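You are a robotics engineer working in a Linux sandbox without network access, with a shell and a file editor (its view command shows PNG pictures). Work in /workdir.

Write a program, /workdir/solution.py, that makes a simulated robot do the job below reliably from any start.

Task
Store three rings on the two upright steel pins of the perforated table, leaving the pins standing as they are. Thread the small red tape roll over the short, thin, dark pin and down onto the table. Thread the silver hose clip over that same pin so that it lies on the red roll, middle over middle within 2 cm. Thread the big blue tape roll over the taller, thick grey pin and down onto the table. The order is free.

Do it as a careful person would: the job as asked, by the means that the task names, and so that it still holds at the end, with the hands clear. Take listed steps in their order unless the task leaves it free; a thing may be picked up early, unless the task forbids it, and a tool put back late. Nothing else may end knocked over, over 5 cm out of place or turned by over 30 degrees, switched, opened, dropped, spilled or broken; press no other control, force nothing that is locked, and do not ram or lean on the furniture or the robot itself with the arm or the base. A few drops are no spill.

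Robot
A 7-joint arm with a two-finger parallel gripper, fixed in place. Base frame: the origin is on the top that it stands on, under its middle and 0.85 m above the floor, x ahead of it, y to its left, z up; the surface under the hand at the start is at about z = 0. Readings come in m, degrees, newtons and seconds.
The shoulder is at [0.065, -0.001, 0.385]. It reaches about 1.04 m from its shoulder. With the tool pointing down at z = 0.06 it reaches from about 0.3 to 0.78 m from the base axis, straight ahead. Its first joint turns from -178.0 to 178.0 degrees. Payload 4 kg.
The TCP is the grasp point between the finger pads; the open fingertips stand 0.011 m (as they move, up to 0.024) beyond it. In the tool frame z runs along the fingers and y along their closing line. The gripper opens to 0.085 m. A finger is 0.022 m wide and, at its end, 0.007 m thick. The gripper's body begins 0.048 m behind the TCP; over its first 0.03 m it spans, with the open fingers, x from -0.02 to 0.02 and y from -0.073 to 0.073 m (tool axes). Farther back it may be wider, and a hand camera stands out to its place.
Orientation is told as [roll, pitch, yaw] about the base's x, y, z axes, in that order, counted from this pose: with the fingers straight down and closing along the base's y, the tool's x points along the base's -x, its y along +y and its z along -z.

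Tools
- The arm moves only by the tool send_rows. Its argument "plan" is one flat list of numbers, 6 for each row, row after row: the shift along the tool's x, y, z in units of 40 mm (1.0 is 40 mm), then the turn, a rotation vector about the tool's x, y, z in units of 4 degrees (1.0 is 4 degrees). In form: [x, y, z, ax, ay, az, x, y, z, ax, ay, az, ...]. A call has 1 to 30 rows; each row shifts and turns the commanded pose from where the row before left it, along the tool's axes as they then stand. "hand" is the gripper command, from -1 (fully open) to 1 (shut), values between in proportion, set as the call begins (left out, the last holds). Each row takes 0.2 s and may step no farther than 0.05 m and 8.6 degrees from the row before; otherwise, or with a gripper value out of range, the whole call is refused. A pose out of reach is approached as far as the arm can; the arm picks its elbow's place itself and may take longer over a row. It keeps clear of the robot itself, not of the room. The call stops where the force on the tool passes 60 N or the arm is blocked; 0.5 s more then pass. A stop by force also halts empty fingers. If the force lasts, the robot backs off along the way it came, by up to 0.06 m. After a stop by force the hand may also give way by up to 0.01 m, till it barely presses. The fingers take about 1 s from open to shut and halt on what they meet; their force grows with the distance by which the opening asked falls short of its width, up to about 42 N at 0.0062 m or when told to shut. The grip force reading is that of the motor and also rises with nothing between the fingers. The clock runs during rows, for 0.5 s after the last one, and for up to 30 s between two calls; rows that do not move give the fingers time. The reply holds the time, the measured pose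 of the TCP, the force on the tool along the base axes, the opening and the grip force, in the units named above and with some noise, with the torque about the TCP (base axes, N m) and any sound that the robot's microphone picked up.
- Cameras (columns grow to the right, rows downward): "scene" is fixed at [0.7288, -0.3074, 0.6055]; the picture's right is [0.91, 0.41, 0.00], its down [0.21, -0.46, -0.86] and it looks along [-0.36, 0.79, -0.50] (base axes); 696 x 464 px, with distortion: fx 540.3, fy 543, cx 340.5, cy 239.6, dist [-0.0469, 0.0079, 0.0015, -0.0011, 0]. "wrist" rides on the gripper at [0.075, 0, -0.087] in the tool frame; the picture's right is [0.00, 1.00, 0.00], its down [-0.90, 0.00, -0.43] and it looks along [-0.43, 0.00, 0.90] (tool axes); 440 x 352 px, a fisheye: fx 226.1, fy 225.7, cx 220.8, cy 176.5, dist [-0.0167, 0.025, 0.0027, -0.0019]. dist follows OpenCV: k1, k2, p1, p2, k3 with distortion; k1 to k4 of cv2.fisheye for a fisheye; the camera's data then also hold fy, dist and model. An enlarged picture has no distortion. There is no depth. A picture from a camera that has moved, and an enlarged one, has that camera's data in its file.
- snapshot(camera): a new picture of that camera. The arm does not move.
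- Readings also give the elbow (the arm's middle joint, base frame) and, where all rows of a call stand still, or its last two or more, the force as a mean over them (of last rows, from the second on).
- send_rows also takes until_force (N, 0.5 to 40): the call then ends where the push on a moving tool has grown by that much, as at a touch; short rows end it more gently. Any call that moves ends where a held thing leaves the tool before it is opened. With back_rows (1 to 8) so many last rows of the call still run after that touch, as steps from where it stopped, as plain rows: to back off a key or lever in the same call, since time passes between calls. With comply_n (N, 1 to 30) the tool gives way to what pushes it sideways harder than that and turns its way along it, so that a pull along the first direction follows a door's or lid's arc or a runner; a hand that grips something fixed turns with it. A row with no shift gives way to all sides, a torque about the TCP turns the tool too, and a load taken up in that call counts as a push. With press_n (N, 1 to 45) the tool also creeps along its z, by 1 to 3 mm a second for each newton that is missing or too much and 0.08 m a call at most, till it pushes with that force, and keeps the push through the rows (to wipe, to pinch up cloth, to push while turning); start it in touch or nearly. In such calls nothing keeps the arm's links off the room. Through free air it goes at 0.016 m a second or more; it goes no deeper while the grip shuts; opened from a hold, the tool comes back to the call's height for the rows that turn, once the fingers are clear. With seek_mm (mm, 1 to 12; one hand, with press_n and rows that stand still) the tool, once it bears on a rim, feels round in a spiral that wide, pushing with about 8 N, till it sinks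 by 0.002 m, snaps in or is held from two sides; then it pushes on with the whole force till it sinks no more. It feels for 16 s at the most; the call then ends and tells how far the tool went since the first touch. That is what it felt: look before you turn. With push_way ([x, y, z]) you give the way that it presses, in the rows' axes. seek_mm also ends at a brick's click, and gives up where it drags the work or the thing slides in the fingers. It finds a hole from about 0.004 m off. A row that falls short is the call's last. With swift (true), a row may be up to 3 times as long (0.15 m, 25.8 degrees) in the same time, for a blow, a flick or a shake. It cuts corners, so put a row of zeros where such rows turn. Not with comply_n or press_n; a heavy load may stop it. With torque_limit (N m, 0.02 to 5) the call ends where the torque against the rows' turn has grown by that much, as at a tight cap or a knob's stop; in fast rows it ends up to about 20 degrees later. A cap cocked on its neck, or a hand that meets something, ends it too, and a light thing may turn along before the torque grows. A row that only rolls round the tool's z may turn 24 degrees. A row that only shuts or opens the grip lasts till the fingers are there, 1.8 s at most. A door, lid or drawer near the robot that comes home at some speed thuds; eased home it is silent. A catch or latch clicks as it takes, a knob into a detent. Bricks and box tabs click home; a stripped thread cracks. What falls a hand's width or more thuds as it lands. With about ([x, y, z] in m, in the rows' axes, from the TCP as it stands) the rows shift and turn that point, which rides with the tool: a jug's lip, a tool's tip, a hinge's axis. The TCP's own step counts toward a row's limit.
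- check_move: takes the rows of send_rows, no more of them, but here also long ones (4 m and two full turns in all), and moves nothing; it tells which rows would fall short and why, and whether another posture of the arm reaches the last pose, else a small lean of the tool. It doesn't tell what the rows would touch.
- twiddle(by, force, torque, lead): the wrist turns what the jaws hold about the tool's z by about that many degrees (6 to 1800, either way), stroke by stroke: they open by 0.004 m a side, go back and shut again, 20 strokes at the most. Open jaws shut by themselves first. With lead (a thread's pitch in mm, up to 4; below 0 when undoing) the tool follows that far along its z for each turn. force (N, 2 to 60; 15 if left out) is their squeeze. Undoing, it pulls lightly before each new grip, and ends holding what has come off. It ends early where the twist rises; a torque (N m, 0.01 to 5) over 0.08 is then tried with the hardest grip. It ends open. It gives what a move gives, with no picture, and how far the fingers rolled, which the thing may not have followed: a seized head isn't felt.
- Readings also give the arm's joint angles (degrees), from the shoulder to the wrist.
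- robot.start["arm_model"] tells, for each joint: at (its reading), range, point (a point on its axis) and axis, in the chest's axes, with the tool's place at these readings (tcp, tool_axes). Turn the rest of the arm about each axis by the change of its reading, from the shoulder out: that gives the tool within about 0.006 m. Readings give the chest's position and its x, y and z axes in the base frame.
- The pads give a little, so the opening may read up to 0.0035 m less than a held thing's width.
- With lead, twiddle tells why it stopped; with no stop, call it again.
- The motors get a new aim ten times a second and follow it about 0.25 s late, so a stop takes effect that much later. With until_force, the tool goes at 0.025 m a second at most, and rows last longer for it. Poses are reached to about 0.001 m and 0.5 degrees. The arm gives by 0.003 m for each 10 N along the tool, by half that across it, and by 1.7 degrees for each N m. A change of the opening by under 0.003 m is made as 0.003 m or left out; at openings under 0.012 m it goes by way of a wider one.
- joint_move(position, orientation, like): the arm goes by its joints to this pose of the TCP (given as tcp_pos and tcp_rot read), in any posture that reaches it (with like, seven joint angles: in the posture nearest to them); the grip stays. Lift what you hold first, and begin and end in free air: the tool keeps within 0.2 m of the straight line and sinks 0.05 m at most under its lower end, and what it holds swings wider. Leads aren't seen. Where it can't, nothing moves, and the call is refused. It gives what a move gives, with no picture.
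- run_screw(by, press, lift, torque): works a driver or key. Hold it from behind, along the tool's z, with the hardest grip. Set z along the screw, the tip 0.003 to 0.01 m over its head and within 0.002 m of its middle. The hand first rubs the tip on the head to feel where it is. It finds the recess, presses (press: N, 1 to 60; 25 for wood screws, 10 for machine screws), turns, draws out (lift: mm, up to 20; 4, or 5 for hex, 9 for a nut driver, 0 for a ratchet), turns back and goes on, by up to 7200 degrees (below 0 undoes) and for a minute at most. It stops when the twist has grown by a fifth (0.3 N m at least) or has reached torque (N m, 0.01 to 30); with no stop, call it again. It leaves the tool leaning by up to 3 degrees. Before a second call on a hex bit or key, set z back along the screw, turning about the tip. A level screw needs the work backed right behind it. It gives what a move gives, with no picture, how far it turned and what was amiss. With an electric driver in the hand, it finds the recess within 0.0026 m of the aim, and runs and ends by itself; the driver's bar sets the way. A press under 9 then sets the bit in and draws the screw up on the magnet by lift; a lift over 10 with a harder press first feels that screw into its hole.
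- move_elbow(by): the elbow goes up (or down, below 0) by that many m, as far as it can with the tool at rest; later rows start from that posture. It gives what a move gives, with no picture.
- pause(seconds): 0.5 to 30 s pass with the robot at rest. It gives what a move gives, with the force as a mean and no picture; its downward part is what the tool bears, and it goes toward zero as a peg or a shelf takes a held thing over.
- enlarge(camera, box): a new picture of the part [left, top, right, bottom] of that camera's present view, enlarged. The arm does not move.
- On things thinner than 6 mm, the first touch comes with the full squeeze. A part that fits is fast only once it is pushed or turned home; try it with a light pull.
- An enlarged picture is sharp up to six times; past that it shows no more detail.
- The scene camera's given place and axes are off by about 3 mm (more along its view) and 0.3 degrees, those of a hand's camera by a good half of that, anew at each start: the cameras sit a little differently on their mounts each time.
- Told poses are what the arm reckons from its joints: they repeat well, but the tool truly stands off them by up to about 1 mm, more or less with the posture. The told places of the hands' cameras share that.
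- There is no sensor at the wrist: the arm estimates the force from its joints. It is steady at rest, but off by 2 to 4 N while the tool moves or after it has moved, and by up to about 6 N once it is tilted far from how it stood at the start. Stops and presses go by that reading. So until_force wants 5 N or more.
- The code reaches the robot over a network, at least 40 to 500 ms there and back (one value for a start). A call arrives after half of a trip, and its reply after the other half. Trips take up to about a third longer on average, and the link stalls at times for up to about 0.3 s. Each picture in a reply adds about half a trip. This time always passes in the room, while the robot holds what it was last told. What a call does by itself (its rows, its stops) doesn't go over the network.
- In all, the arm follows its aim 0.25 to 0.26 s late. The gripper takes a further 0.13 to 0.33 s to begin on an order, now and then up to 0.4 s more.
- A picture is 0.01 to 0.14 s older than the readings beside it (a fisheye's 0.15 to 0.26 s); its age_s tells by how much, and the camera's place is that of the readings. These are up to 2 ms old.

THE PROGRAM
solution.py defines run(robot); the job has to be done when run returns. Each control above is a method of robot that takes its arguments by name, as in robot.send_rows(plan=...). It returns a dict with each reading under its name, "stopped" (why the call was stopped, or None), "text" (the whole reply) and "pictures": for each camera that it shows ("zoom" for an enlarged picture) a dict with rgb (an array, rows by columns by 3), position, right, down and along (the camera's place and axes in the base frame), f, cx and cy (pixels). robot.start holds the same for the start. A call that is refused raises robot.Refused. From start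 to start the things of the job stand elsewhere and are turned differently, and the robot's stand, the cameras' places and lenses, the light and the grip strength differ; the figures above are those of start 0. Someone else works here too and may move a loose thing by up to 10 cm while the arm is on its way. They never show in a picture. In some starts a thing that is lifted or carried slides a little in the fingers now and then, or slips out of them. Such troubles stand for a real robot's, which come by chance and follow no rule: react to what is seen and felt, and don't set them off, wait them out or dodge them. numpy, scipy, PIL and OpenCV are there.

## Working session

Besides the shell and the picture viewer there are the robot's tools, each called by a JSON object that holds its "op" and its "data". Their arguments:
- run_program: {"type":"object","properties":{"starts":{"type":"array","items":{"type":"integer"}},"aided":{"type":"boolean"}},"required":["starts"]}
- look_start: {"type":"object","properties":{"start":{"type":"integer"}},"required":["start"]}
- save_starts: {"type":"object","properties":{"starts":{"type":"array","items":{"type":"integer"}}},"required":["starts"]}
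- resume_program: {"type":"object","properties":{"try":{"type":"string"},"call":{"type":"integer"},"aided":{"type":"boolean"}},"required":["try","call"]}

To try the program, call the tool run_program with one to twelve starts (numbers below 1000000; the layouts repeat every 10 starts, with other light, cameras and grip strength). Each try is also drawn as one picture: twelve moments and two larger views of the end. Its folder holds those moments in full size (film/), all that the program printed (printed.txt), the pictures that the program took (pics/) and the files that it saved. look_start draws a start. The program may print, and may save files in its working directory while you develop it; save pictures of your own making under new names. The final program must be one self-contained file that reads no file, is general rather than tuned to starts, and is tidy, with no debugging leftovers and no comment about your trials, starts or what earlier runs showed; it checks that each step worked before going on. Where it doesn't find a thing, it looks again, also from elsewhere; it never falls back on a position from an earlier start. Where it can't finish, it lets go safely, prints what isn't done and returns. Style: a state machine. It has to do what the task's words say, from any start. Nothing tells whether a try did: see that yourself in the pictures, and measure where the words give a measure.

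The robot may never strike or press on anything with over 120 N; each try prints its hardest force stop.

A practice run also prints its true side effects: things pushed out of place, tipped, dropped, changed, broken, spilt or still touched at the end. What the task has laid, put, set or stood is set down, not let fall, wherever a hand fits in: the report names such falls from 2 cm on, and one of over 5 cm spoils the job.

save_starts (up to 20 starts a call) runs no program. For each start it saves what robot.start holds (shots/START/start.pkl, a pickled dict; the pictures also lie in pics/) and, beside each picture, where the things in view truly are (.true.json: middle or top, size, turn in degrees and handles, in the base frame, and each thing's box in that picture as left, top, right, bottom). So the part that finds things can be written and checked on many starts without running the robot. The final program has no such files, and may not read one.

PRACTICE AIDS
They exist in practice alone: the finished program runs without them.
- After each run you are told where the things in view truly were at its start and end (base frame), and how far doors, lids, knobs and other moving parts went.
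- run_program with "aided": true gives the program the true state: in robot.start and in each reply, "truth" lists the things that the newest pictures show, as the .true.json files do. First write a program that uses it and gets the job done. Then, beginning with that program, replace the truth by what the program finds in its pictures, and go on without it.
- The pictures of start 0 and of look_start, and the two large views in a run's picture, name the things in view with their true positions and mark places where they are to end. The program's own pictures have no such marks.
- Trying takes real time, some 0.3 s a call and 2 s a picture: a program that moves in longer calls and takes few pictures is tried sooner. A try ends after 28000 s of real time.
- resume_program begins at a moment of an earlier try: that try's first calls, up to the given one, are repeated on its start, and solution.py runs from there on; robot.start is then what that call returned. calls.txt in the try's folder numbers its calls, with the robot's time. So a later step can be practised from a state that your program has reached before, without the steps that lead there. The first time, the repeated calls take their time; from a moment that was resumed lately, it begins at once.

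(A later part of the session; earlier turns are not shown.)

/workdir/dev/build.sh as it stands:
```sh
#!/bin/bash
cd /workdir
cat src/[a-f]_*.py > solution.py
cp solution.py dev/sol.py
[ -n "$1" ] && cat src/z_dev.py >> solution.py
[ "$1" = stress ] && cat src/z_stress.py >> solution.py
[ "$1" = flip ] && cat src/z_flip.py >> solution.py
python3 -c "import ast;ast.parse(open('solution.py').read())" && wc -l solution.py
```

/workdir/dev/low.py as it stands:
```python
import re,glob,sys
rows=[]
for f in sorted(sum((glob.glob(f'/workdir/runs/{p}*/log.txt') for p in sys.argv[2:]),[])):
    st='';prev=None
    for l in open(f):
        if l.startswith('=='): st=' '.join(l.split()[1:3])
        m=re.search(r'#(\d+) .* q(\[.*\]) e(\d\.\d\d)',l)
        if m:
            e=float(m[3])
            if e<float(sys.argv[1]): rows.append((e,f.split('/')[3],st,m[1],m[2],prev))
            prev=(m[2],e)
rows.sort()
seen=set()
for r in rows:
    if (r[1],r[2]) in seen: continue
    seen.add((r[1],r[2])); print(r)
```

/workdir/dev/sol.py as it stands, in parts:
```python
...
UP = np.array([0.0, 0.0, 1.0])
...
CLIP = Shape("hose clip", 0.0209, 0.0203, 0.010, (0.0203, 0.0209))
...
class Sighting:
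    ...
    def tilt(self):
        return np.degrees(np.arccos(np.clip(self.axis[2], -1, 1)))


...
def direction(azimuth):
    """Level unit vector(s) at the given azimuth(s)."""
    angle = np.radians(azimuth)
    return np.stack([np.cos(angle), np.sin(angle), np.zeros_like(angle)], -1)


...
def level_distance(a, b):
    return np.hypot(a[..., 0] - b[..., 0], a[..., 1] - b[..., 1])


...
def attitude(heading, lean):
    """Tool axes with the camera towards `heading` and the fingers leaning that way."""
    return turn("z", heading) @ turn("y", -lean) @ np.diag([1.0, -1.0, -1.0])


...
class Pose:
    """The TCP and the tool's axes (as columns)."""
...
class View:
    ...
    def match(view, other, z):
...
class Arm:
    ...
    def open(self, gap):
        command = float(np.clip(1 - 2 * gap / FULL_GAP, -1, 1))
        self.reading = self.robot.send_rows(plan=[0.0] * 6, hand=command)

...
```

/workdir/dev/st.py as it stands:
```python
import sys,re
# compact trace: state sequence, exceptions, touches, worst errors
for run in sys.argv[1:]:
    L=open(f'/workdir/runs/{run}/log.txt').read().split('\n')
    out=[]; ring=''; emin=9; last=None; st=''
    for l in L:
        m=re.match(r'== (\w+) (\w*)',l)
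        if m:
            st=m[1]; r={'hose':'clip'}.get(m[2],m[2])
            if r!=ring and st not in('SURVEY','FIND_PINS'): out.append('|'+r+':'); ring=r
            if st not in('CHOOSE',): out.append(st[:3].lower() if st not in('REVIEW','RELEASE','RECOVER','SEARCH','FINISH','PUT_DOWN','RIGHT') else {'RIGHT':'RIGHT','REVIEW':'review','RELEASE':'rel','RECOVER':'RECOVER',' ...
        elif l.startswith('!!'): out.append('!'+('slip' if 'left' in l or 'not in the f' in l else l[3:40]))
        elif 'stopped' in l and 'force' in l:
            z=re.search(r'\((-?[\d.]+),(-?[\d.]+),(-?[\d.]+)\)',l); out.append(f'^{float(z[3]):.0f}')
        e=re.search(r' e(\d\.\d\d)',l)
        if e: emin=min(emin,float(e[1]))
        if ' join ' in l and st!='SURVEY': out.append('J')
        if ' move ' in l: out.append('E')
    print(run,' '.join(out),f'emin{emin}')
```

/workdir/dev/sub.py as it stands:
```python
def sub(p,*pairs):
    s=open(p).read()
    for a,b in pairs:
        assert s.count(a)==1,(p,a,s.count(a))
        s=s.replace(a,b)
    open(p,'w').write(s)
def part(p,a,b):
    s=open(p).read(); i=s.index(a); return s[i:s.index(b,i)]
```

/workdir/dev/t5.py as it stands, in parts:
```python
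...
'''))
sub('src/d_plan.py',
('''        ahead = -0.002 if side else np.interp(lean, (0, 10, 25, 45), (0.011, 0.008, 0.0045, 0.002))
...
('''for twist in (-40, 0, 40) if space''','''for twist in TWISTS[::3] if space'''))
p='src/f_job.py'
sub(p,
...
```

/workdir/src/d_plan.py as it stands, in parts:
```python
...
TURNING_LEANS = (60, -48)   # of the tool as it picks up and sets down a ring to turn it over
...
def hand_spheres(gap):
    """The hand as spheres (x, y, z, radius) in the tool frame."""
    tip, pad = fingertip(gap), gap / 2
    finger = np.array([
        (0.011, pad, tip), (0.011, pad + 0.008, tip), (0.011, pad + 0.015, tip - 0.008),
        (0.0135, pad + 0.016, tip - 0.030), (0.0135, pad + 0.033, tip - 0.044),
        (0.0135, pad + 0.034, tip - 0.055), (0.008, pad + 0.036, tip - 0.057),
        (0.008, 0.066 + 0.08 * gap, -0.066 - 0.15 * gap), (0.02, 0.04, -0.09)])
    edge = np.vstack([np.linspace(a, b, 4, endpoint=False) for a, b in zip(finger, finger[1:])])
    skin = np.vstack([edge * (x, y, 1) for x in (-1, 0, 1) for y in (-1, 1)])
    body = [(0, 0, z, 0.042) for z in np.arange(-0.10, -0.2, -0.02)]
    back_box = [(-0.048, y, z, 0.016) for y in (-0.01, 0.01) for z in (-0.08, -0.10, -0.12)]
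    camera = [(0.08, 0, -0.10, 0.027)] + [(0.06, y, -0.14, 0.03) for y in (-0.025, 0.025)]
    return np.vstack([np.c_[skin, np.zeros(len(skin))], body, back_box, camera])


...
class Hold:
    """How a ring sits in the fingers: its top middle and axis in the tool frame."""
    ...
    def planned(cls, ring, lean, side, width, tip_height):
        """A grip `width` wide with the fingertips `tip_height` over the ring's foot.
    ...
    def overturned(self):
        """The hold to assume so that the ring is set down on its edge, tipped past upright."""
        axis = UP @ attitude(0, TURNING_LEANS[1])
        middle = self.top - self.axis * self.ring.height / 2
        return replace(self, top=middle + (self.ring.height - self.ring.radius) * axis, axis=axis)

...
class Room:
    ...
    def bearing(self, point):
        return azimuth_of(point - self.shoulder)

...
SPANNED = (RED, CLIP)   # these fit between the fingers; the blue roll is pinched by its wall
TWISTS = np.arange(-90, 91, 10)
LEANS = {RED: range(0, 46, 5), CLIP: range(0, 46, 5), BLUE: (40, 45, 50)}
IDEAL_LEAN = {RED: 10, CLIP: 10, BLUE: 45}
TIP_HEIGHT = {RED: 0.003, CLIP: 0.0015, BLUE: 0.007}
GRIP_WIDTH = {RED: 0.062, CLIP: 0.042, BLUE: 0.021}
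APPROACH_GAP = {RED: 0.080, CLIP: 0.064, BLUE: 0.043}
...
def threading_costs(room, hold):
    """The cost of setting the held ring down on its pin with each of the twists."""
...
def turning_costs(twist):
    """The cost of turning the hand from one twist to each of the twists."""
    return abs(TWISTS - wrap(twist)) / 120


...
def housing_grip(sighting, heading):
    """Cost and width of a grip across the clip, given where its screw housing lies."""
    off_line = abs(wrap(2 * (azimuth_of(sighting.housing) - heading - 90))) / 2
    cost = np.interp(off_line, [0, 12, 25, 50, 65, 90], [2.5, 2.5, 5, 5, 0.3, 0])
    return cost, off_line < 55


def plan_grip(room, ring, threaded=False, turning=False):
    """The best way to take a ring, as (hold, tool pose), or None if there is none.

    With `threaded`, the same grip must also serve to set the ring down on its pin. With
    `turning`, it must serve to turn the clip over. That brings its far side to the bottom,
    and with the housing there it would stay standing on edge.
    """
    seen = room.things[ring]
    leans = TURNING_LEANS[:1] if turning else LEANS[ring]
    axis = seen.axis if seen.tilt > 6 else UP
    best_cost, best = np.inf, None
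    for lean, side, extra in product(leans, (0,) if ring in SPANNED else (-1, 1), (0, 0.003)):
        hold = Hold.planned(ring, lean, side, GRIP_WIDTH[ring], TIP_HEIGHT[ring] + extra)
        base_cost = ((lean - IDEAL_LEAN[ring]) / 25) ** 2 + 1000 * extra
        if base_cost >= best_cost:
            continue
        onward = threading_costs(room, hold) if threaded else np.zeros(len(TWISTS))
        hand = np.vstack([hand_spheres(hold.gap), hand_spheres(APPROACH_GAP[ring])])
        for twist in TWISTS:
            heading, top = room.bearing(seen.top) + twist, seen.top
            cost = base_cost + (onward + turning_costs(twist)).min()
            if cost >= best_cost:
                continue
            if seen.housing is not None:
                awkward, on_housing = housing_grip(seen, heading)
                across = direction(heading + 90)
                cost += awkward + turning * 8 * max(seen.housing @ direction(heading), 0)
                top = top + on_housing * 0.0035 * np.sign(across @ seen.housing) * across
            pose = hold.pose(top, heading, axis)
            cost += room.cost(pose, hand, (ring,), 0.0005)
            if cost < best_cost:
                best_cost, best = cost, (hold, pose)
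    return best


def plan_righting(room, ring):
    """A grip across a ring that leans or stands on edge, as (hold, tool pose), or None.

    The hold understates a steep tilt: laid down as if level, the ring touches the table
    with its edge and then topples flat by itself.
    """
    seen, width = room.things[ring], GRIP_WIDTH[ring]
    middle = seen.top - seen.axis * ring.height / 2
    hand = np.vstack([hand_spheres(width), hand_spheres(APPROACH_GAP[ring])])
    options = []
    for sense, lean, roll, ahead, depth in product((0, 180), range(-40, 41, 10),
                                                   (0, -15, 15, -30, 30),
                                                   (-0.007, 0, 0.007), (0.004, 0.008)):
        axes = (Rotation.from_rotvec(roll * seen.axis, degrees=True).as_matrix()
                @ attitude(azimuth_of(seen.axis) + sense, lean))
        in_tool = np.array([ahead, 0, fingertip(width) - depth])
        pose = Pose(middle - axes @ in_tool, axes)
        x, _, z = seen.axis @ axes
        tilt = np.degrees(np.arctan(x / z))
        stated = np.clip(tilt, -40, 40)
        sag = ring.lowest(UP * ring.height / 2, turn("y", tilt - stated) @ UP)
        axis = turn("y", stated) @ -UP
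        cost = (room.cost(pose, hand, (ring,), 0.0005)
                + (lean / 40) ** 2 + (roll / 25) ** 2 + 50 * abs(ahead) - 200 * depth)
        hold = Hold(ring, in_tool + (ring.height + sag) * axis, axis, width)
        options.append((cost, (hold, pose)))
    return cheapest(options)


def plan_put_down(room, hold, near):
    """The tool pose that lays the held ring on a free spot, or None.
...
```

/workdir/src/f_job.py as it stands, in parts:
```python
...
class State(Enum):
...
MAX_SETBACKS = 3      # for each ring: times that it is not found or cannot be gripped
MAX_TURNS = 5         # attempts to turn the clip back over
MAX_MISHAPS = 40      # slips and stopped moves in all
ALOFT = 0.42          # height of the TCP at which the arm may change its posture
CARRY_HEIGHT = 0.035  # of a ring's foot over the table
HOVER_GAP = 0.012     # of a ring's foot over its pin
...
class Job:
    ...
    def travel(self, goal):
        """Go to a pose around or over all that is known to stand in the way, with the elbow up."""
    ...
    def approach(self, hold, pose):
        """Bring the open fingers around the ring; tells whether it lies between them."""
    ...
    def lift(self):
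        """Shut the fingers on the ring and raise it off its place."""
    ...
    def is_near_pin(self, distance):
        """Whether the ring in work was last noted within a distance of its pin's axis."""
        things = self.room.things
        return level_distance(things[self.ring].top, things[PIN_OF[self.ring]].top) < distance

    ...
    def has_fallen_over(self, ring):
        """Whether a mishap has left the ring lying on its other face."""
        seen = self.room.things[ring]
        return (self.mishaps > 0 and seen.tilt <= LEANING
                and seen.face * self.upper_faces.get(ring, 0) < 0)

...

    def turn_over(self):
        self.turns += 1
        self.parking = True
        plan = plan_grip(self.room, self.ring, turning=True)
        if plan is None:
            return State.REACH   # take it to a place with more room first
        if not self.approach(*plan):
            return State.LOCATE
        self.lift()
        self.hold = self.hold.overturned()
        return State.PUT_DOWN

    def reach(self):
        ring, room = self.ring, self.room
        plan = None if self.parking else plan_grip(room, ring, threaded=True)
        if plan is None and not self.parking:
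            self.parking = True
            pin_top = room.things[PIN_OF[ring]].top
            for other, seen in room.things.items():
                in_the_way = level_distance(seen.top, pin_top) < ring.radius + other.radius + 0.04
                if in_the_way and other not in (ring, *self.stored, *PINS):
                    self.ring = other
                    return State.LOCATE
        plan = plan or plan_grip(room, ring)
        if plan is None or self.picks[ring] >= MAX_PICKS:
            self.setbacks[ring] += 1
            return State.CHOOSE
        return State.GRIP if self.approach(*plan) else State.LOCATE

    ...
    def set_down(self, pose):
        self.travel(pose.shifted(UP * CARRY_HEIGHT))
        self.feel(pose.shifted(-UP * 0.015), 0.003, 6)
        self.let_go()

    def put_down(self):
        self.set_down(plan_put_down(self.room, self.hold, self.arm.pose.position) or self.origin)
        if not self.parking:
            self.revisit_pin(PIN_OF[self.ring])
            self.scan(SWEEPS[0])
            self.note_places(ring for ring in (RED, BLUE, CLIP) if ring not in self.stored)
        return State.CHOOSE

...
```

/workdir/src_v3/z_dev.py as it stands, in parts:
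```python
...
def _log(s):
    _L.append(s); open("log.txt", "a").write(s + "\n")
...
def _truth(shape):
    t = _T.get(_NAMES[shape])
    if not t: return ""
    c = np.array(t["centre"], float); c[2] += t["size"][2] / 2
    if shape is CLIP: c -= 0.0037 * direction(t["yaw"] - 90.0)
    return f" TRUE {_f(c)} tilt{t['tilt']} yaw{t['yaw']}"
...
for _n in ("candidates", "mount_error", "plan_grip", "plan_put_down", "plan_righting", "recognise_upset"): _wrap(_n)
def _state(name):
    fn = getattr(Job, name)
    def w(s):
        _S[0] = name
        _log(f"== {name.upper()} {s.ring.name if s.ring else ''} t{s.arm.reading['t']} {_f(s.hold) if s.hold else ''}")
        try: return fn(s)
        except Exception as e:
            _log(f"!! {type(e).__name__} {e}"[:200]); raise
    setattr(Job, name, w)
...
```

```bash
cd /workdir; python3 - <<'E'
import sys; sys.path.insert(0,'dev')
from sub import sub, part
sub('src/d_plan.py',
('''    finger = np.array([
        (0.011, pad, tip), (0.011, pad + 0.008, tip),''','''    finger = np.array([   # its outline from the palm out to the tip and back, with half widths
        (0.02, 0, -0.05), (0.02, pad / 2, -0.05), (0.02, pad + 0.004, tip - 0.040),
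        (0.011, pad, tip - 0.036),
        (0.011, pad, tip), (0.011, pad + 0.008, tip),'''),
(part('src/d_plan.py','def plan_grip(','def plan_righting'),
'''def plan_grip(room, ring, threaded=False, turning=False):
    """The best way to take a ring, as (hold, tool pose), or None if there is none.

    With `threaded`, the same grip must also serve to set the ring down on its pin. With
    `turning`, it is a steep grip from the side, to turn the clip over. That brings the far side
    to the bottom, and with the housing there the clip would stay standing on edge.
    """
    seen = room.things[ring]
    axis = seen.axis if seen.tilt > 6 else UP
    leans = TURNING_LEANS[:1] if turning else LEANS[ring]
    twists = TWISTS[abs(TWISTS) >= 70] if turning else TWISTS
    best_cost, best = np.inf, None
    for lean, side, extra in product(leans, (0,) if ring in SPANNED else (-1, 1), (0, 0.003)):
        hold = Hold.planned(ring, lean, side, GRIP_WIDTH[ring], TIP_HEIGHT[ring] + extra)
        base_cost = ((lean - IDEAL_LEAN[ring]) / 25) ** 2 + 1000 * extra
        if base_cost >= best_cost:
            continue
        onward = threading_costs(room, hold) if threaded else np.zeros(len(TWISTS))
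        hand = np.vstack([hand_spheres(hold.gap), hand_spheres(APPROACH_GAP[ring])])
        for twist in twists:
            heading, top = room.bearing(seen.top) + twist, seen.top
            cost = base_cost + (onward + turning_costs(twist)).min()
            if cost >= best_cost:
                continue
            if seen.housing is not None:
                awkward, on_housing = housing_grip(seen, heading)
                across = direction(heading + 90)
                cost += awkward + turning * 8 * max(seen.housing @ direction(heading), 0)
                top = top + on_housing * 0.0035 * np.sign(across @ seen.housing) * across
            pose = hold.pose(top, heading, axis)
            cost += room.cost(pose, hand, (ring,), 0.0005)
            if cost < best_cost:
                best_cost, best = cost, (hold, pose)
    return best


'''))
sub('src/f_job.py',
(part('src/f_job.py','    def turn_over(self):','    def reach(self):'),
'''    def turn_over(self):
        self.turns += 1
        self.parking = True
        near = level_distance(self.room.things[self.ring].top, self.room.shoulder) < TURNING_REACH
        plan = near and not self.is_near_pin(0.1) and plan_grip(self.room, self.ring, turning=True)
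        if not plan:
            return State.REACH   # take it to a handier place first
        hold, pose = plan
        upright = Pose(pose.position + UP * 0.045, attitude(pose.heading, 0))
        self.travel(upright)   # turning and leaning at once would straighten the wrist
        if not self.approach(hold, pose):
            return State.LOCATE
        self.lift()
        self.travel(upright)
        self.hold = self.hold.overturned()
        return State.PUT_DOWN

'''),
('''MAX_TURNS = 5         # attempts to turn the clip back over
''','''MAX_TURNS = 8         # picks spent on turning the clip back over
'''),
('''CARRY_HEIGHT = 0.035 ''','''TURNING_REACH = 0.65  # from the shoulder; farther out, a steep grip brings the elbow too low
CARRY_HEIGHT = 0.035 '''),
('''        self.set_down(plan_put_down(self.room, self.hold, self.arm.pose.position) or self.origin)
''','''        near = self.room.shoulder if self.has_fallen_over(self.ring) else self.arm.pose.position
        self.set_down(plan_put_down(self.room, self.hold, near) or self.origin)
'''))
sub('src/z_dev.py',
('''def _state(name):''','''_uf = upper_face
def upper_face(view, clip):
    r = _uf(view, clip); _log(f"  face {r} s{clip.score:.2f} tilt{clip.tilt:.0f}{_truth(CLIP)}"); return r
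def _state(name):'''))
E
dev/build.sh flip; awk 'length>100' src/[a-f]*.py; grep -n -B3 -A22 "def hand_spheres" src/d_plan.py; ls dev/p*.py; sed -n 1,60p dev/p4.py
```

```text
1673 solution.py
13-    return np.sqrt(0.0575 ** 2 - (gap / 2 - 0.0055) ** 2) - 0.033
14-
15-
16:def hand_spheres(gap):
17-    """The hand as spheres (x, y, z, radius) in the tool frame."""
18-    tip, pad = fingertip(gap), gap / 2
19-    finger = np.array([   # its outline from the palm out to the tip and back, with half widths
20-        (0.02, 0, -0.05), (0.02, pad / 2, -0.05), (0.02, pad + 0.004, tip - 0.040),
21-        (0.011, pad, tip - 0.036),
22-        (0.011, pad, tip), (0.011, pad + 0.008, tip), (0.011, pad + 0.015, tip - 0.008),
23-        (0.0135, pad + 0.016, tip - 0.030), (0.0135, pad + 0.033, tip - 0.044),
24-        (0.0135, pad + 0.034, tip - 0.055), (0.008, pad + 0.036, tip - 0.057),
25-        (0.008, 0.066 + 0.08 * gap, -0.066 - 0.15 * gap), (0.02, 0.04, -0.09)])
26-    edge = np.vstack([np.linspace(a, b, 4, endpoint=False) for a, b in zip(finger, finger[1:])])
27-    skin = np.vstack([edge * (x, y, 1) for x in (-1, 0, 1) for y in (-1, 1)])
28-    body = [(0, 0, z, 0.042) for z in np.arange(-0.10, -0.2, -0.02)]
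29-    back_box = [(-0.048, y, z, 0.016) for y in (-0.01, 0.01) for z in (-0.08, -0.10, -0.12)]
30-    camera = [(0.08, 0, -0.10, 0.027)] + [(0.06, y, -0.14, 0.03) for y in (-0.025, 0.025)]
31-    return np.vstack([np.c_[skin, np.zeros(len(skin))], body, back_box, camera])
32-
33-
34-@dataclass(frozen=True)
35-class Hold:
36-    """How a ring sits in the fingers: its top middle and axis in the tool frame."""
37-    ring: Shape
38-    top: np.ndarray
dev/p1.py
dev/p2.py
dev/p3.py
dev/p4.py
dev/pn.py
dev/py.py
import sys,time; sys.path.insert(0,'dev')
from rm import *
for run in sys.argv[1:]:
    room=room_of(run)
    print(run,end=' ')
    for ring in (RED,CLIP,BLUE):
        t=time.process_time(); hold,pose=plan_grip(room,ring); t1=time.process_time()
        h=plan_threading(room,hold,pose); pin=PIN_OF[ring]
        goal=hold.pose_on_pin(room.things[pin].top,pin.height+.012,h)
        r=plan_route(room,pose.shifted(UP*.035),goal,hand_spheres(hold.gap),hold)
        print(f"| l{np.degrees(np.arccos(-pose.axes[2,2])):.0f} tw{room.twist(pose):.0f}>{room.twist(goal):.0f} q{np.round(wrist_angles(room,pose)).astype(int)}>{np.round(wrist_angles(room,goal)).astype(int)} n{len(r)} z{(r[0].position[2]-pose.position[2])*1000:.0f} {t1-t:.1f}/{time.process_time()-t1:.1f}s",end=' ')
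        room.things[ring]=Sighting(at_height(hold.sighting(goal).top,SEAT_HEIGHT[ring]+ring.height),UP)
    print()
```

```bash
cd /workdir; cat dev/rm.py; R="017_start60 017_start61 017_start62 017_start63 017_start64 017_start65 017_start66 017_start67 017_start68 017_start69"; python3 dev/p4.py $R > /tmp/new.txt; cp dev/sol.py /tmp/sol_new.py; python3 - <<'E'
s=open('/workdir/dev/sol.py').read()
s=s.replace('''        (0.02, 0, -0.05), (0.02, pad / 2, -0.05), (0.02, pad + 0.004, tip - 0.040),
        (0.011, pad, tip - 0.036),
''','')
open('/workdir/dev/sol.py','w').write(s)
E
python3 dev/p4.py $R > /tmp/old.txt; cp /tmp/sol_new.py dev/sol.py; cat /tmp/old.txt; echo; cat /tmp/new.txt
```

```text
import sys; sys.path.insert(0,'dev')
from ov import *
import os
def room_of(run):
    D=pickle.load(open(f'runs/{run}/dev.pkl','rb'))
    st=pickle.load(open('shots/0/start.pkl','rb'))
    room=Room(st['arm_model'],st['chest position'])
    room.things[SHORT_PIN]=Sighting(np.array([.5,.4,.04]),UP); room.things[TALL_PIN]=Sighting(np.array([.35,.55,.075]),UP)
    for f in fits(run):
        if f['shape'] not in room.things and f['state']=='locate': room.things[f['shape']]=with_housing(f['view'],f['seen']) if f['shape'] is CLIP else f['seen']
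    c=f'/tmp/hm_{run}.npy'
    if not os.path.exists(c): np.save(c,height_map([mkview(v) for v in D['wide']],MAP_LOW,MAP_HIGH,Room.CELL))
    room.set_clutter(np.load(c),MAP_LOW)
    return room
def wrist_angles(room,pose):
    w,e,_=room.wrist_and_elbow(pose); f=unit(w-e); side=unit(np.cross(UP,w-room.shoulder)); down=np.cross(side,f)
    z=pose.axes[:,2]
    return np.degrees(np.arctan2(z@side,z@down)),np.degrees(np.arccos(z@f))
if __name__=='__main__':
    room=room_of('011_start28')
    room.things[RED]=Sighting(np.array([.5,.4,.019]),UP); room.things[CLIP]=Sighting(np.array([.5,.4,.029]),UP)
    for lean in (40,45,50):
      for side in (-1,1):
        hold=Hold.planned(BLUE,lean,side,0.021,0.007)
        print(lean,side,'margin',round(hold.pin_room[0]*1000,1))
        if lean==45: continue
        hand=np.vstack([hand_spheres(hold.gap), hand_spheres(hold.gap + 0.005)])
        for tw in range(-90,91,15):
            p=hold.pose_on_pin(room.things[TALL_PIN].top,0,62+tw)
            q5,q6=wrist_angles(room,p)
            print(f"  {tw}:{room.cost(p,hand,(BLUE,TALL_PIN),-.005):.1f}/{room.robot_clearance(p,hand,(BLUE,TALL_PIN))*1000:.0f}mm/{q5:.0f},{q6:.0f}",end='')
        print()
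    for xy in ((.635,.465),(.609,.61),(.672,.287),(.513,.572),(.7,.5)):
        print(xy,end=' ')
        hold=Hold.planned(BLUE,45,-1,0.021,0.007); top=np.array([*xy,.025])
        for tw in range(-90,91,30):
            p=hold.pose(top,room.bearing(top)+tw); q5,q6=wrist_angles(room,p)
            print(f"  {tw}:{room.wrist_and_elbow(p)[2]*1000:.0f}mm/{q5:.0f},{q6:.0f}",end='')
        print()
017_start60 | l0 tw0>0 q[ 0 33]>[ 0 47] n3 z55 0.1/0.1s | l25 tw40>50 q[25 48]>[49 30] n4 z55 0.1/0.1s | l45 tw43>45 q[72 39]>[84 39] n3 z85 0.1/0.2s 
017_start61 | l5 tw-10>-10 q[-1 42]>[-1 38] n3 z55 0.1/0.0s | l10 tw40>40 q[ 9 48]>[12 34] n3 z55 0.1/0.0s | l45 tw-38>-37 q[-73  35]>[-109   38] n3 z85 0.1/0.1s 
017_start62 | l10 tw0>0 q[ 0 38]>[ 0 29] n3 z55 0.1/0.1s | l10 tw20>20 q[ 5 46]>[ 7 30] n3 z55 0.1/0.0s | l50 tw37>70 q[112  43]>[63 59] n4 z85 0.1/0.5s 
017_start63 | l0 tw-0>0 q[ 0 30]>[ 0 47] n3 z45 0.1/0.0s | l25 tw10>50 q[ 9 33]>[49 30] n3 z55 0.1/0.1s | l45 tw43>45 q[71 39]>[84 39] n3 z85 0.1/0.2s 
017_start64 | l0 tw-0>0 q[ 0 31]>[ 0 47] n3 z45 0.2/0.1s | l25 tw0>-50 q[ 0 35]>[-49  30] n3 z45 0.1/0.1s | l45 tw43>45 q[73 38]>[84 39] n4 z85 0.1/0.5s 
017_start65 | l0 tw0>0 q[ 0 26]>[ 0 47] n3 z55 0.2/0.1s | l30 tw-30>-50 q[-28  40]>[-62  31] n3 z45 0.1/0.1s | l45 tw43>45 q[78 38]>[84 39] n4 z85 0.1/0.5s 
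017_start66 | l0 tw-0>0 q[ 0 34]>[ 0 47] n3 z55 0.1/0.1s | l5 tw-20>-20 q[-3 45]>[-3 39] n3 z55 0.2/0.0s | l45 tw43>45 q[74 38]>[84 39] n3 z85 0.1/0.2s 
017_start67 | l0 tw0>0 q[ 0 40]>[ 0 47] n3 z45 0.1/0.0s | l15 tw0>-40 q[ 0 41]>[-23  29] n3 z55 0.0/0.0s | l45 tw43>45 q[76 38]>[84 39] n4 z85 0.1/0.3s 
017_start68 | l0 tw0>30 q[ 0 29]>[ 0 47] n3 z45 0.1/0.0s | l5 tw20>20 q[ 3 40]>[ 3 39] n3 z55 0.1/0.0s | l45 tw43>45 q[67 40]>[84 39] n3 z85 0.1/0.2s 
017_start69 | l0 tw0>0 q[ 0 35]>[ 0 47] n3 z55 0.1/0.1s | l20 tw-20>-50 q[-13  38]>[-36  30] n3 z45 0.1/0.1s | l45 tw43>45 q[75 38]>[84 39] n3 z85 0.1/0.2s 

017_start60 | l0 tw0>0 q[ 0 33]>[ 0 47] n3 z55 0.1/0.0s | l25 tw40>50 q[25 48]>[49 30] n4 z55 0.1/0.1s | l45 tw43>45 q[72 39]>[84 39] n3 z85 0.1/0.1s 
017_start61 | l5 tw-10>-10 q[-1 42]>[-1 38] n3 z55 0.1/0.1s | l10 tw40>40 q[ 9 48]>[12 34] n3 z55 0.1/0.0s | l45 tw-38>-37 q[-73  35]>[-109   38] n3 z85 0.1/0.1s 
017_start62 | l10 tw0>0 q[ 0 38]>[ 0 29] n3 z55 0.1/0.1s | l10 tw20>20 q[ 5 46]>[ 7 30] n3 z55 0.1/0.0s | l50 tw37>70 q[112  43]>[63 59] n4 z85 0.1/0.4s 
017_start63 | l0 tw-0>0 q[ 0 30]>[ 0 47] n3 z45 0.1/0.1s | l25 tw10>50 q[ 9 33]>[49 30] n3 z55 0.1/0.1s | l45 tw43>45 q[71 39]>[84 39] n3 z85 0.1/0.1s 
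017_start64 | l0 tw-0>0 q[ 0 31]>[ 0 47] n3 z45 0.1/0.0s | l25 tw0>-50 q[ 0 35]>[-49  30] n3 z45 0.0/0.0s | l45 tw43>45 q[73 38]>[84 39] n4 z85 0.1/0.3s 
017_start65 | l0 tw0>0 q[ 0 26]>[ 0 47] n3 z55 0.1/0.0s | l30 tw-30>-50 q[-28  40]>[-62  31] n3 z45 0.1/0.0s | l45 tw43>45 q[78 38]>[84 39] n4 z85 0.1/0.3s 
017_start66 | l0 tw-0>0 q[ 0 34]>[ 0 47] n3 z55 0.1/0.0s | l5 tw-20>-20 q[-3 45]>[-3 39] n3 z55 0.1/0.0s | l45 tw43>45 q[74 38]>[84 39] n3 z85 0.1/0.1s 
017_start67 | l0 tw0>0 q[ 0 40]>[ 0 47] n3 z45 0.1/0.0s | l15 tw0>-40 q[ 0 41]>[-23  29] n3 z55 0.0/0.0s | l45 tw43>45 q[76 38]>[84 39] n4 z85 0.1/0.3s 
017_start68 | l0 tw0>30 q[ 0 29]>[ 0 47] n3 z45 0.1/0.0s | l5 tw20>20 q[ 3 40]>[ 3 39] n3 z55 0.1/0.0s | l45 tw43>45 q[67 40]>[84 39] n3 z85 0.1/0.1s 
017_start69 | l0 tw0>0 q[ 0 35]>[ 0 47] n3 z55 0.1/0.1s | l20 tw-20>-50 q[-13  38]>[-36  30] n3 z45 0.0/0.0s | l45 tw43>45 q[75 38]>[84 39] n3 z85 0.1/0.1s 
```

{"op": "run_program", "data": {"starts": [98,3006,3009,3004,3001,3002,3003,3005], "aided": true}}

```text
start 98: the program ran to its end; ended at 566 s after 293 calls; force stops 0; side effects: none; picture: runs/031_start98/film.png
truly, at the start (base frame, m): insulating tape middle [0.56, 0.091, 0.01], turned -87.0 degrees; short stop pin middle [0.5, 0.4, 0.005], turned 90.0 degrees; hose clip middle [0.502, 0.46, 0.006], turned 131.0 degrees; masking tape middle [0.655, 0.478, 0.013], turned -170.0 degrees; long stop pin middle [0.35, 0.55, 0.023], turned 90.0 degrees; touch sensor switch middle [0.196, 0.614, 0.072], slid to 0.0 (shut 0.0, open 0.012); worn copper nozzle middle [0.091, 0.543, 0.04], turned -59.0 degrees; laser cladding head middle [0.214, 0.617, 0.042], turned -59.0 degrees; flange nut middle [0.05, 0.25, 0.052], turned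 90.0 degrees; fibre dust cap middle [0.309, 0.676, 0.04], turned -59.0 degrees; grey metal block middle [0.315, 0.166, 0.144], turned 90.0 degrees; strap clamp middle [0.041, 0.248, 0.014], turned 102.0 degrees
truly, at the end (base frame, m): insulating tape middle [0.499, 0.4, 0.01], turned -81.0 degrees; short stop pin middle [0.5, 0.4, 0.005], turned 90.0 degrees; hose clip middle [0.502, 0.403, 0.025], turned 134.0 degrees; masking tape middle [0.361, 0.542, 0.013], turned -151.0 degrees; long stop pin middle [0.35, 0.55, 0.023], turned 90.0 degrees; fibre dust cap middle [0.309, 0.676, 0.04], turned -59.0 degrees; touch sensor switch middle [0.196, 0.614, 0.072], slid to 0.0 (shut 0.0, open 0.012); laser cladding head middle [0.214, 0.617, 0.042], turned -59.0 degrees; worn copper nozzle middle [0.091, 0.543, 0.04], turned -59.0 degrees; grey metal block middle [0.315, 0.166, 0.144], turned 90.0 degrees; steel base plate middle [0.284, 0.169, 0.01], turned 90.0 degrees
truly, parts that move: touch sensor switch slides from 0 (shut) to 12 (open) mm: 0 at the start, 0 to 0 on the way, 0 at the end
Step GRIP was cut short: the ring is not in the fingers
Step TURN_OVER was cut short: stopped in row 1: the held thing left the tool; the commanded pose is now the measured one
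All three rings are stored on their pins.

start 3006: the program ran to its end; ended at 603 s after 323 calls; force stops 0; side effects: none; picture: runs/031_start3006/film.png
truly, at the start (base frame, m): insulating tape middle [0.564, 0.199, 0.01], turned 109.0 degrees; short stop pin middle [0.5, 0.4, 0.005], turned 90.0 degrees; hose clip middle [0.572, 0.413, 0.006], turned -175.0 degrees; masking tape middle [0.513, 0.572, 0.013], turned -103.0 degrees; long stop pin middle [0.35, 0.55, 0.023], turned 90.0 degrees; nozzle tray middle [0.59, -0.16, 0.007], turned 92.0 degrees; grey metal block middle [0.315, 0.166, 0.144], turned 90.0 degrees; new copper nozzle middle [0.591, -0.205, 0.033], turned 90.0 degrees; dusting brush middle [0.422, -0.268, 0.008], turned -180.0 degrees; steel base plate middle [0.284, 0.169, 0.01], turned 90.0 degrees
truly, at the end (base frame, m): insulating tape middle [0.499, 0.399, 0.01], turned 130.0 degrees; short stop pin middle [0.5, 0.4, 0.005], turned 90.0 degrees; hose clip middle [0.498, 0.397, 0.025], turned -35.0 degrees; masking tape middle [0.362, 0.541, 0.013], turned -92.0 degrees; long stop pin middle [0.35, 0.55, 0.023], turned 90.0 degrees; fibre dust cap middle [0.309, 0.676, 0.04], turned -59.0 degrees; touch sensor switch middle [0.196, 0.614, 0.072], slid to 0.0 (shut 0.0, open 0.012); laser cladding head middle [0.214, 0.617, 0.042], turned -59.0 degrees; worn copper nozzle middle [0.091, 0.543, 0.04], turned -59.0 degrees; grey metal block middle [0.315, 0.166, 0.144], turned 90.0 degrees; steel base plate middle [0.284, 0.169, 0.01], turned 90.0 degrees; flange nut middle [0.05, 0.25, 0.052], turned 90.0 degrees
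truly, parts that move: touch sensor switch slides from 0 (shut) to 12 (open) mm: 0 at the start, 0 to 0 on the way, 0 at the end
Step PUT_DOWN was cut short: stopped in row 7: the held thing left the tool; the commanded pose is now the measured one
All three rings are stored on their pins.

start 3009: the program ran to its end; ended at 490 s after 269 calls; force stops 0; side effects: none; picture: runs/031_start3009/film.png
truly, at the start (base frame, m): insulating tape middle [0.565, 0.215, 0.01], turned -173.0 degrees; short stop pin middle [0.5, 0.4, 0.005], turned 90.0 degrees; hose clip middle [0.439, 0.663, 0.006], turned -60.0 degrees; masking tape middle [0.611, 0.471, 0.013], turned -49.0 degrees; long stop pin middle [0.35, 0.55, 0.023], turned 90.0 degrees; touch sensor switch middle [0.196, 0.614, 0.072], slid to 0.0 (shut 0.0, open 0.012); grey metal block middle [0.315, 0.166, 0.144], turned 90.0 degrees; worn copper nozzle middle [0.091, 0.543, 0.04], turned -59.0 degrees; laser cladding head middle [0.214, 0.617, 0.042], turned -59.0 degrees; flange nut middle [0.05, 0.25, 0.052], turned 90.0 degrees; fibre dust cap middle [0.309, 0.676, 0.04], turned -59.0 degrees; strap clamp middle [0.041, 0.248, 0.014], turned 102.0 degrees
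truly, at the end (base frame, m): insulating tape middle [0.501, 0.4, 0.01], turned -160.0 degrees; short stop pin middle [0.5, 0.4, 0.005], turned 90.0 degrees; hose clip middle [0.502, 0.396, 0.025], turned 20.0 degrees; masking tape middle [0.361, 0.541, 0.013], turned -23.0 degrees; long stop pin middle [0.35, 0.55, 0.023], turned 90.0 degrees; fibre dust cap middle [0.309, 0.676, 0.04], turned -59.0 degrees; touch sensor switch middle [0.196, 0.614, 0.072], slid to 0.0 (shut 0.0, open 0.012); laser cladding head middle [0.214, 0.617, 0.042], turned -59.0 degrees; worn copper nozzle middle [0.091, 0.543, 0.04], turned -59.0 degrees; grey metal block middle [0.315, 0.166, 0.144], turned 90.0 degrees; steel base plate middle [0.284, 0.169, 0.01], turned 90.0 degrees; flange nut middle [0.05, 0.25, 0.052], turned 90.0 degrees
truly, parts that move: touch sensor switch slides from 0 (shut) to 12 (open) mm: 0 at the start, 0 to 0 on the way, 0 at the end
All three rings are stored on their pins.

start 3004: the program ran to its end; ended at 481 s after 263 calls; force stops 0; side effects: none; picture: runs/031_start3004/film.png
truly, at the start (base frame, m): insulating tape middle [0.558, 0.159, 0.01], turned 93.0 degrees; short stop pin middle [0.5, 0.4, 0.005], turned 90.0 degrees; hose clip middle [0.539, 0.663, 0.006], turned -37.0 degrees; masking tape middle [0.664, 0.422, 0.013], turned -48.0 degrees; long stop pin middle [0.35, 0.55, 0.023], turned 90.0 degrees; grey metal block middle [0.315, 0.166, 0.144], turned 90.0 degrees; steel base plate middle [0.284, 0.169, 0.01], turned 90.0 degrees
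truly, at the end (base frame, m): insulating tape middle [0.501, 0.401, 0.01], turned 117.0 degrees; short stop pin middle [0.5, 0.4, 0.005], turned 90.0 degrees; hose clip middle [0.502, 0.398, 0.025], turned 10.0 degrees; masking tape middle [0.361, 0.546, 0.013], turned -22.0 degrees; long stop pin middle [0.35, 0.55, 0.023], turned 90.0 degrees; fibre dust cap middle [0.309, 0.676, 0.04], turned -59.0 degrees; touch sensor switch middle [0.196, 0.614, 0.072], slid to 0.0 (shut 0.0, open 0.012); laser cladding head middle [0.214, 0.617, 0.042], turned -59.0 degrees; worn copper nozzle middle [0.091, 0.543, 0.04], turned -59.0 degrees; grey metal block middle [0.315, 0.166, 0.144], turned 90.0 degrees; steel base plate middle [0.284, 0.169, 0.01], turned 90.0 degrees; flange nut middle [0.05, 0.25, 0.052], turned 90.0 degrees
truly, parts that move: touch sensor switch slides from 0 (shut) to 12 (open) mm: 0 at the start, 0 to 0 on the way, 0 at the end
All three rings are stored on their pins.

start 3001: the program ran to its end; ended at 568 s after 287 calls; force stops 0; side effects: none; picture: runs/031_start3001/film.png
truly, at the start (base frame, m): insulating tape middle [0.594, 0.356, 0.01], turned -49.0 degrees; short stop pin middle [0.5, 0.4, 0.005], turned 90.0 degrees; hose clip middle [0.48, 0.566, 0.006], turned 169.0 degrees; masking tape middle [0.609, 0.61, 0.013], turned 144.0 degrees; long stop pin middle [0.35, 0.55, 0.023], turned 90.0 degrees; grey metal block middle [0.315, 0.166, 0.144], turned 90.0 degrees; steel base plate middle [0.284, 0.169, 0.01], turned 90.0 degrees
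truly, at the end (base frame, m): insulating tape middle [0.5, 0.401, 0.01], turned -41.0 degrees; short stop pin middle [0.5, 0.4, 0.005], turned 90.0 degrees; hose clip middle [0.504, 0.403, 0.025], turned 127.0 degrees; masking tape middle [0.343, 0.537, 0.013], turned 162.0 degrees; long stop pin middle [0.35, 0.55, 0.023], turned 90.0 degrees; touch sensor switch middle [0.196, 0.614, 0.072], slid to 0.0 (shut 0.0, open 0.012); fibre dust cap middle [0.309, 0.676, 0.04], turned -59.0 degrees; laser cladding head middle [0.214, 0.617, 0.042], turned -59.0 degrees; worn copper nozzle middle [0.091, 0.543, 0.04], turned -59.0 degrees; grey metal block middle [0.315, 0.166, 0.144], turned 90.0 degrees; steel base plate middle [0.284, 0.169, 0.01], turned 90.0 degrees; flange nut middle [0.05, 0.25, 0.052], turned 90.0 degrees; strap clamp middle [0.041, 0.248, 0.014], turned 102.0 degrees
truly, parts that move: touch sensor switch slides from 0 (shut) to 12 (open) mm: 0 at the start, 0 to 0 on the way, 0 at the end
All three rings are stored on their pins.

start 3002: the program ran to its end; ended at 632 s after 371 calls; force stops 0; side effects: none; picture: runs/031_start3002/film.png
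truly, at the start (base frame, m): insulating tape middle [0.588, 0.427, 0.01], turned -147.0 degrees; short stop pin middle [0.5, 0.4, 0.005], turned 90.0 degrees; hose clip middle [0.442, 0.601, 0.006], turned 180.0 degrees; masking tape middle [0.672, 0.287, 0.013], turned -15.0 degrees; long stop pin middle [0.35, 0.55, 0.023], turned 90.0 degrees; grey metal block middle [0.315, 0.166, 0.144], turned 90.0 degrees; steel base plate middle [0.284, 0.169, 0.01], turned 90.0 degrees
truly, at the end (base frame, m): insulating tape middle [0.5, 0.4, 0.01], turned -144.0 degrees; short stop pin middle [0.5, 0.4, 0.005], turned 90.0 degrees; hose clip middle [0.505, 0.401, 0.025], turned 98.0 degrees; masking tape middle [0.363, 0.545, 0.013], turned 36.0 degrees; long stop pin middle [0.35, 0.55, 0.023], turned 90.0 degrees; fibre dust cap middle [0.309, 0.676, 0.04], turned -59.0 degrees; touch sensor switch middle [0.196, 0.614, 0.072], slid to 0.0 (shut 0.0, open 0.012); laser cladding head middle [0.214, 0.617, 0.042], turned -59.0 degrees; worn copper nozzle middle [0.091, 0.543, 0.04], turned -59.0 degrees; grey metal block middle [0.315, 0.166, 0.144], turned 90.0 degrees; steel base plate middle [0.284, 0.169, 0.01], turned 90.0 degrees
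truly, parts that move: touch sensor switch slides from 0 (shut) to 12 (open) mm: 0 at the start, 0 to 0 on the way, 0 at the end
Step GRIP was cut short: the ring is not in the fingers
Step GRIP was cut short: the ring is not in the fingers
Step GRIP was cut short: the ring is not in the fingers
Step GRIP was cut short: the ring is not in the fingers
Step PUT_DOWN was cut short: stopped in row 5: the held thing left the tool; the commanded pose is now the measured one
Step GRIP was cut short: the ring is not in the fingers
All three rings are stored on their pins.

start 3003: the program ran to its end; ended at 509 s after 263 calls; force stops 0; side effects: none; picture: runs/031_start3003/film.png
truly, at the start (base frame, m): insulating tape middle [0.57, 0.09, 0.01], turned 174.0 degrees; short stop pin middle [0.5, 0.4, 0.005], turned 90.0 degrees; hose clip middle [0.556, 0.641, 0.006], turned 148.0 degrees; masking tape middle [0.64, 0.466, 0.013], turned -158.0 degrees; long stop pin middle [0.35, 0.55, 0.023], turned 90.0 degrees; grey metal block middle [0.315, 0.166, 0.144], turned 90.0 degrees; steel base plate middle [0.284, 0.169, 0.01], turned 90.0 degrees
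truly, at the end (base frame, m): insulating tape middle [0.5, 0.4, 0.01], turned -153.0 degrees; short stop pin middle [0.5, 0.4, 0.005], turned 90.0 degrees; hose clip middle [0.505, 0.399, 0.025], turned 74.0 degrees; masking tape middle [0.36, 0.545, 0.013], turned -136.0 degrees; long stop pin middle [0.35, 0.55, 0.023], turned 90.0 degrees; fibre dust cap middle [0.309, 0.676, 0.04], turned -59.0 degrees; touch sensor switch middle [0.196, 0.614, 0.072], slid to 0.0 (shut 0.0, open 0.012); laser cladding head middle [0.214, 0.617, 0.042], turned -59.0 degrees; worn copper nozzle middle [0.091, 0.543, 0.04], turned -59.0 degrees; grey metal block middle [0.315, 0.166, 0.144], turned 90.0 degrees; steel base plate middle [0.284, 0.169, 0.01], turned 90.0 degrees
truly, parts that move: touch sensor switch slides from 0 (shut) to 12 (open) mm: 0 at the start, 0 to 0 on the way, 0 at the end
All three rings are stored on their pins.

start 3005: the program ran to its end; ended at 483 s after 253 calls; force stops 0; side effects: none; picture: runs/031_start3005/film.png
truly, at the start (base frame, m): insulating tape middle [0.514, 0.178, 0.01], turned 163.0 degrees; short stop pin middle [0.5, 0.4, 0.005], turned 90.0 degrees; hose clip middle [0.561, 0.659, 0.006], turned 92.0 degrees; masking tape middle [0.616, 0.445, 0.013], turned 142.0 degrees; long stop pin middle [0.35, 0.55, 0.023], turned 90.0 degrees; grey metal block middle [0.315, 0.166, 0.144], turned 90.0 degrees; touch sensor switch middle [0.196, 0.614, 0.072], slid to 0.0 (shut 0.0, open 0.012); worn copper nozzle middle [0.091, 0.543, 0.04], turned -59.0 degrees; flange nut middle [0.05, 0.25, 0.052], turned 90.0 degrees; laser cladding head middle [0.214, 0.617, 0.042], turned -59.0 degrees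; strap clamp middle [0.041, 0.248, 0.014], turned 102.0 degrees; steel base plate middle [0.284, 0.169, 0.01], turned 90.0 degrees; fibre dust cap middle [0.309, 0.676, 0.04], turned -59.0 degrees
truly, at the end (base frame, m): insulating tape middle [0.5, 0.402, 0.01], turned -177.0 degrees; short stop pin middle [0.5, 0.4, 0.005], turned 90.0 degrees; hose clip middle [0.499, 0.407, 0.025], turned -179.0 degrees; masking tape middle [0.361, 0.543, 0.013], turned 165.0 degrees; long stop pin middle [0.35, 0.55, 0.023], turned 90.0 degrees; fibre dust cap middle [0.309, 0.676, 0.04], turned -59.0 degrees; touch sensor switch middle [0.196, 0.614, 0.072], slid to 0.0 (shut 0.0, open 0.012); laser cladding head middle [0.214, 0.617, 0.042], turned -59.0 degrees; worn copper nozzle middle [0.091, 0.543, 0.04], turned -59.0 degrees; grey metal block middle [0.315, 0.166, 0.144], turned 90.0 degrees; steel base plate middle [0.284, 0.169, 0.01], turned 90.0 degrees; flange nut middle [0.05, 0.25, 0.052], turned 90.0 degrees
truly, parts that move: touch sensor switch slides from 0 (shut) to 12 (open) mm: 0 at the start, 0 to 0 on the way, 0 at the end
All three rings are stored on their pins.
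```

```bash
cd /workdir; python3 dev/st.py $(ls runs | grep ^031); python3 dev/low.py 0.46 031; python3 - <<'E'
import re,glob,collections
c=collections.Counter()
for f in glob.glob('runs/031*/log.txt'):
    for l in open(f):
        m=re.match(r'  face (-?\d) s([\d.]+) tilt(\d+) TRUE \S+ tilt(\d+)',l)
        if m and float(m[2])>=0.6 and int(m[3])<15: 
            t=int(m[4]); c[(int(m[1]),'up' if t<45 else 'down' if t>135 else 'edge')]+=1
print(c)
E
grep -n "SURE =\|LEANING =" src/*.py
```

```text
031_start3001 sur fin E |red: loc rea gri car thr sea ^23 rel loc |clip: loc tur rea gri PUTDOWN ^26 loc tur rea gri PUTDOWN ^25 loc tur rea gri PUTDOWN ^25 loc tur rea gri PUTDOWN ^26 loc tur rea gri PUTDOWN ^26 loc tur rea gri PUTDOWN ^26 loc tur rea gri PUTDOWN ^26 loc tur rea gri PUTDOWN ^26 loc rea gri car thr sea ^45 rel loc |blue: loc rea E E gri car thr sea ^31 rel loc J J review end emin0.47
031_start3002 sur fin E |red: loc rea gri car thr sea ^22 rel loc |clip: loc tur rea gri PUTDOWN ^26 loc tur rea gri PUTDOWN ^25 loc tur rea gri ^49 !slip RECOVER loc tur rea gri PUTDOWN ^26 loc tur rea gri PUTDOWN ^25 loc tur rea gri PUTDOWN ^26 loc tur rea gri PUTDOWN ^25 loc tur rea gri ^56 !slip RECOVER loc rea gri ^53 !slip RECOVER loc rea gri ^58 !slip RECOVER loc rea gri PUTDOWN !slip RECOVER loc rea gri PUTDOWN ^26 loc rea gri ^53 !slip RECOVER loc rea gri car thr sea ^44 rel loc |blue: loc rea E E gri car thr sea ^32 rel loc E review end emin0.49
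031_start3003 sur fin E |red: loc rea gri car thr sea ^22 rel loc |clip: loc tur rea gri PUTDOWN E ^26 loc E tur E E E PUTDOWN E ^28 loc !FLIPPED tur E PUTDOWN E ^28 loc rea E gri car thr sea ^43 rel loc |blue: loc rea E gri car E thr sea ^33 rel loc J review end emin0.41
031_start3004 sur fin E |red: loc rea gri car car thr sea ^30 rel loc |clip: loc tur rea gri PUTDOWN E ^26 loc tur E E PUTDOWN E ^30 loc !FLIPPED tur E E E PUTDOWN E ^28 loc rea gri car thr sea ^43 rel loc |blue: loc rea E gri car E thr sea ^36 rel loc J review end emin0.46
031_start3005 sur fin E |red: loc rea gri car thr sea ^22 rel loc |clip: loc tur rea gri PUTDOWN E ^27 loc E tur E E E PUTDOWN E ^32 loc !FLIPPED tur E PUTDOWN E ^29 loc rea E gri car thr sea ^43 rel loc |blue: loc rea E gri car E thr sea ^33 rel loc J review end emin0.43
031_start3006 sur fin E |red: loc rea gri car thr sea ^21 rel loc |clip: loc tur rea loc SEARCH tur rea E gri PUTDOWN E ^27 loc tur E E E PUTDOWN E ^30 loc !FLIPPED tur E E E E E PUTDOWN !slip RECOVER loc E SEARCH E RIGHT PUTDOWN ^36 loc rea gri car thr sea ^44 rel loc |blue: loc rea E gri car thr sea ^34 rel loc E review end emin0.45
031_start3009 sur fin E |red: loc rea loc SEARCH rea gri car thr sea ^22 rel loc |clip: loc tur rea gri PUTDOWN E ^27 loc E tur E PUTDOWN E ^30 loc !FLIPPED tur E PUTDOWN E ^23 loc rea gri car thr sea ^43 rel loc |blue: loc rea E gri car thr sea ^32 rel loc E review E end emin0.41
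031_start98 sur fin E |red: loc rea loc rea gri car thr sea ^22 rel loc |clip: loc tur rea gri ^56 !slip RECOVER loc tur rea gri PUTDOWN ^25 loc tur E E !slip RECOVER loc E tur E PUTDOWN E ^32 loc !FLIPPED tur E PUTDOWN E ^28 loc rea gri car thr sea ^43 rel loc E |blue: loc rea E gri car E car thr sea ^37 rel loc E review end emin0.42
(0.41, '031_start3003', 'PUT_DOWN hose', '150', '[-3, 86, 22, 40, -49, 100, -26]', ('[-2, 82, 22, 43, -49, 101, -26]', 0.44))
(0.41, '031_start3009', 'TURN_OVER hose', '176', '[-12, 86, -15, 55, -37, 77, 139]', ('[-12, 83, -15, 58, -37, 77, 138]', 0.44))
(0.42, '031_start98', 'PUT_DOWN hose', '186', '[-15, 85, -20, 43, -10, 89, -40]', ('[-16, 82, -21, 46, -11, 89, -41]', 0.45))
(0.43, '031_start3003', 'TURN_OVER hose', '135', '[-24, 83, -12, 64, -40, 74, 146]', ('[-24, 80, -12, 67, -40, 74, 144]', 0.46))
(0.43, '031_start3005', 'PUT_DOWN hose', '176', '[-6, 84, -22, 49, -9, 85, -39]', ('[-6, 80, -22, 51, -9, 87, -41]', 0.46))
(0.44, '031_start3005', 'GRIP hose', '101', '[67, 83, 27, 38, -9, 38, -40]', ('[67, 82, 27, 39, -9, 37, -40]', 0.44))
(0.44, '031_start3005', 'REACH hose', '99', '[67, 82, 27, 39, -9, 37, -40]', ('[67, 79, 27, 40, -9, 39, -38]', 0.46))
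(0.44, '031_start98', 'TURN_OVER hose', '149', '[51, 82, 15, 69, 44, 65, -144]', ('[52, 78, 16, 72, 43, 65, -141]', 0.47))
(0.45, '031_start3006', 'PUT_DOWN hose', '250', '[6, 80, 2, 45, -28, 87, -34]', ('[6, 78, 2, 47, -28, 88, -35]', 0.48))
(0.45, '031_start3009', 'PUT_DOWN hose', '189', '[20, 80, 23, 36, -32, 98, -12]', ('[26, 76, 25, 43, -25, 91, 4]', 0.48))
(0.45, '031_start98', 'GRIP blue', '261', '[15, 82, -15, 55, -61, 34, 114]', ('[15, 82, -14, 55, -61, 35, 114]', 0.45))
(0.45, '031_start98', 'REACH blue', '259', '[15, 82, -14, 55, -61, 35, 114]', ('[15, 78, -15, 58, -59, 34, 111]', 0.47))
Counter({(1, 'up'): 153, (-1, 'down'): 17, (0, 'up'): 8, (0, 'down'): 1})
src/b_vision.py:4:SURE = 0.6            # least outline score of a sighting that is believed
src/b_vision.py:5:LEANING = 20          # tilt from which a single view can be read in two ways
```

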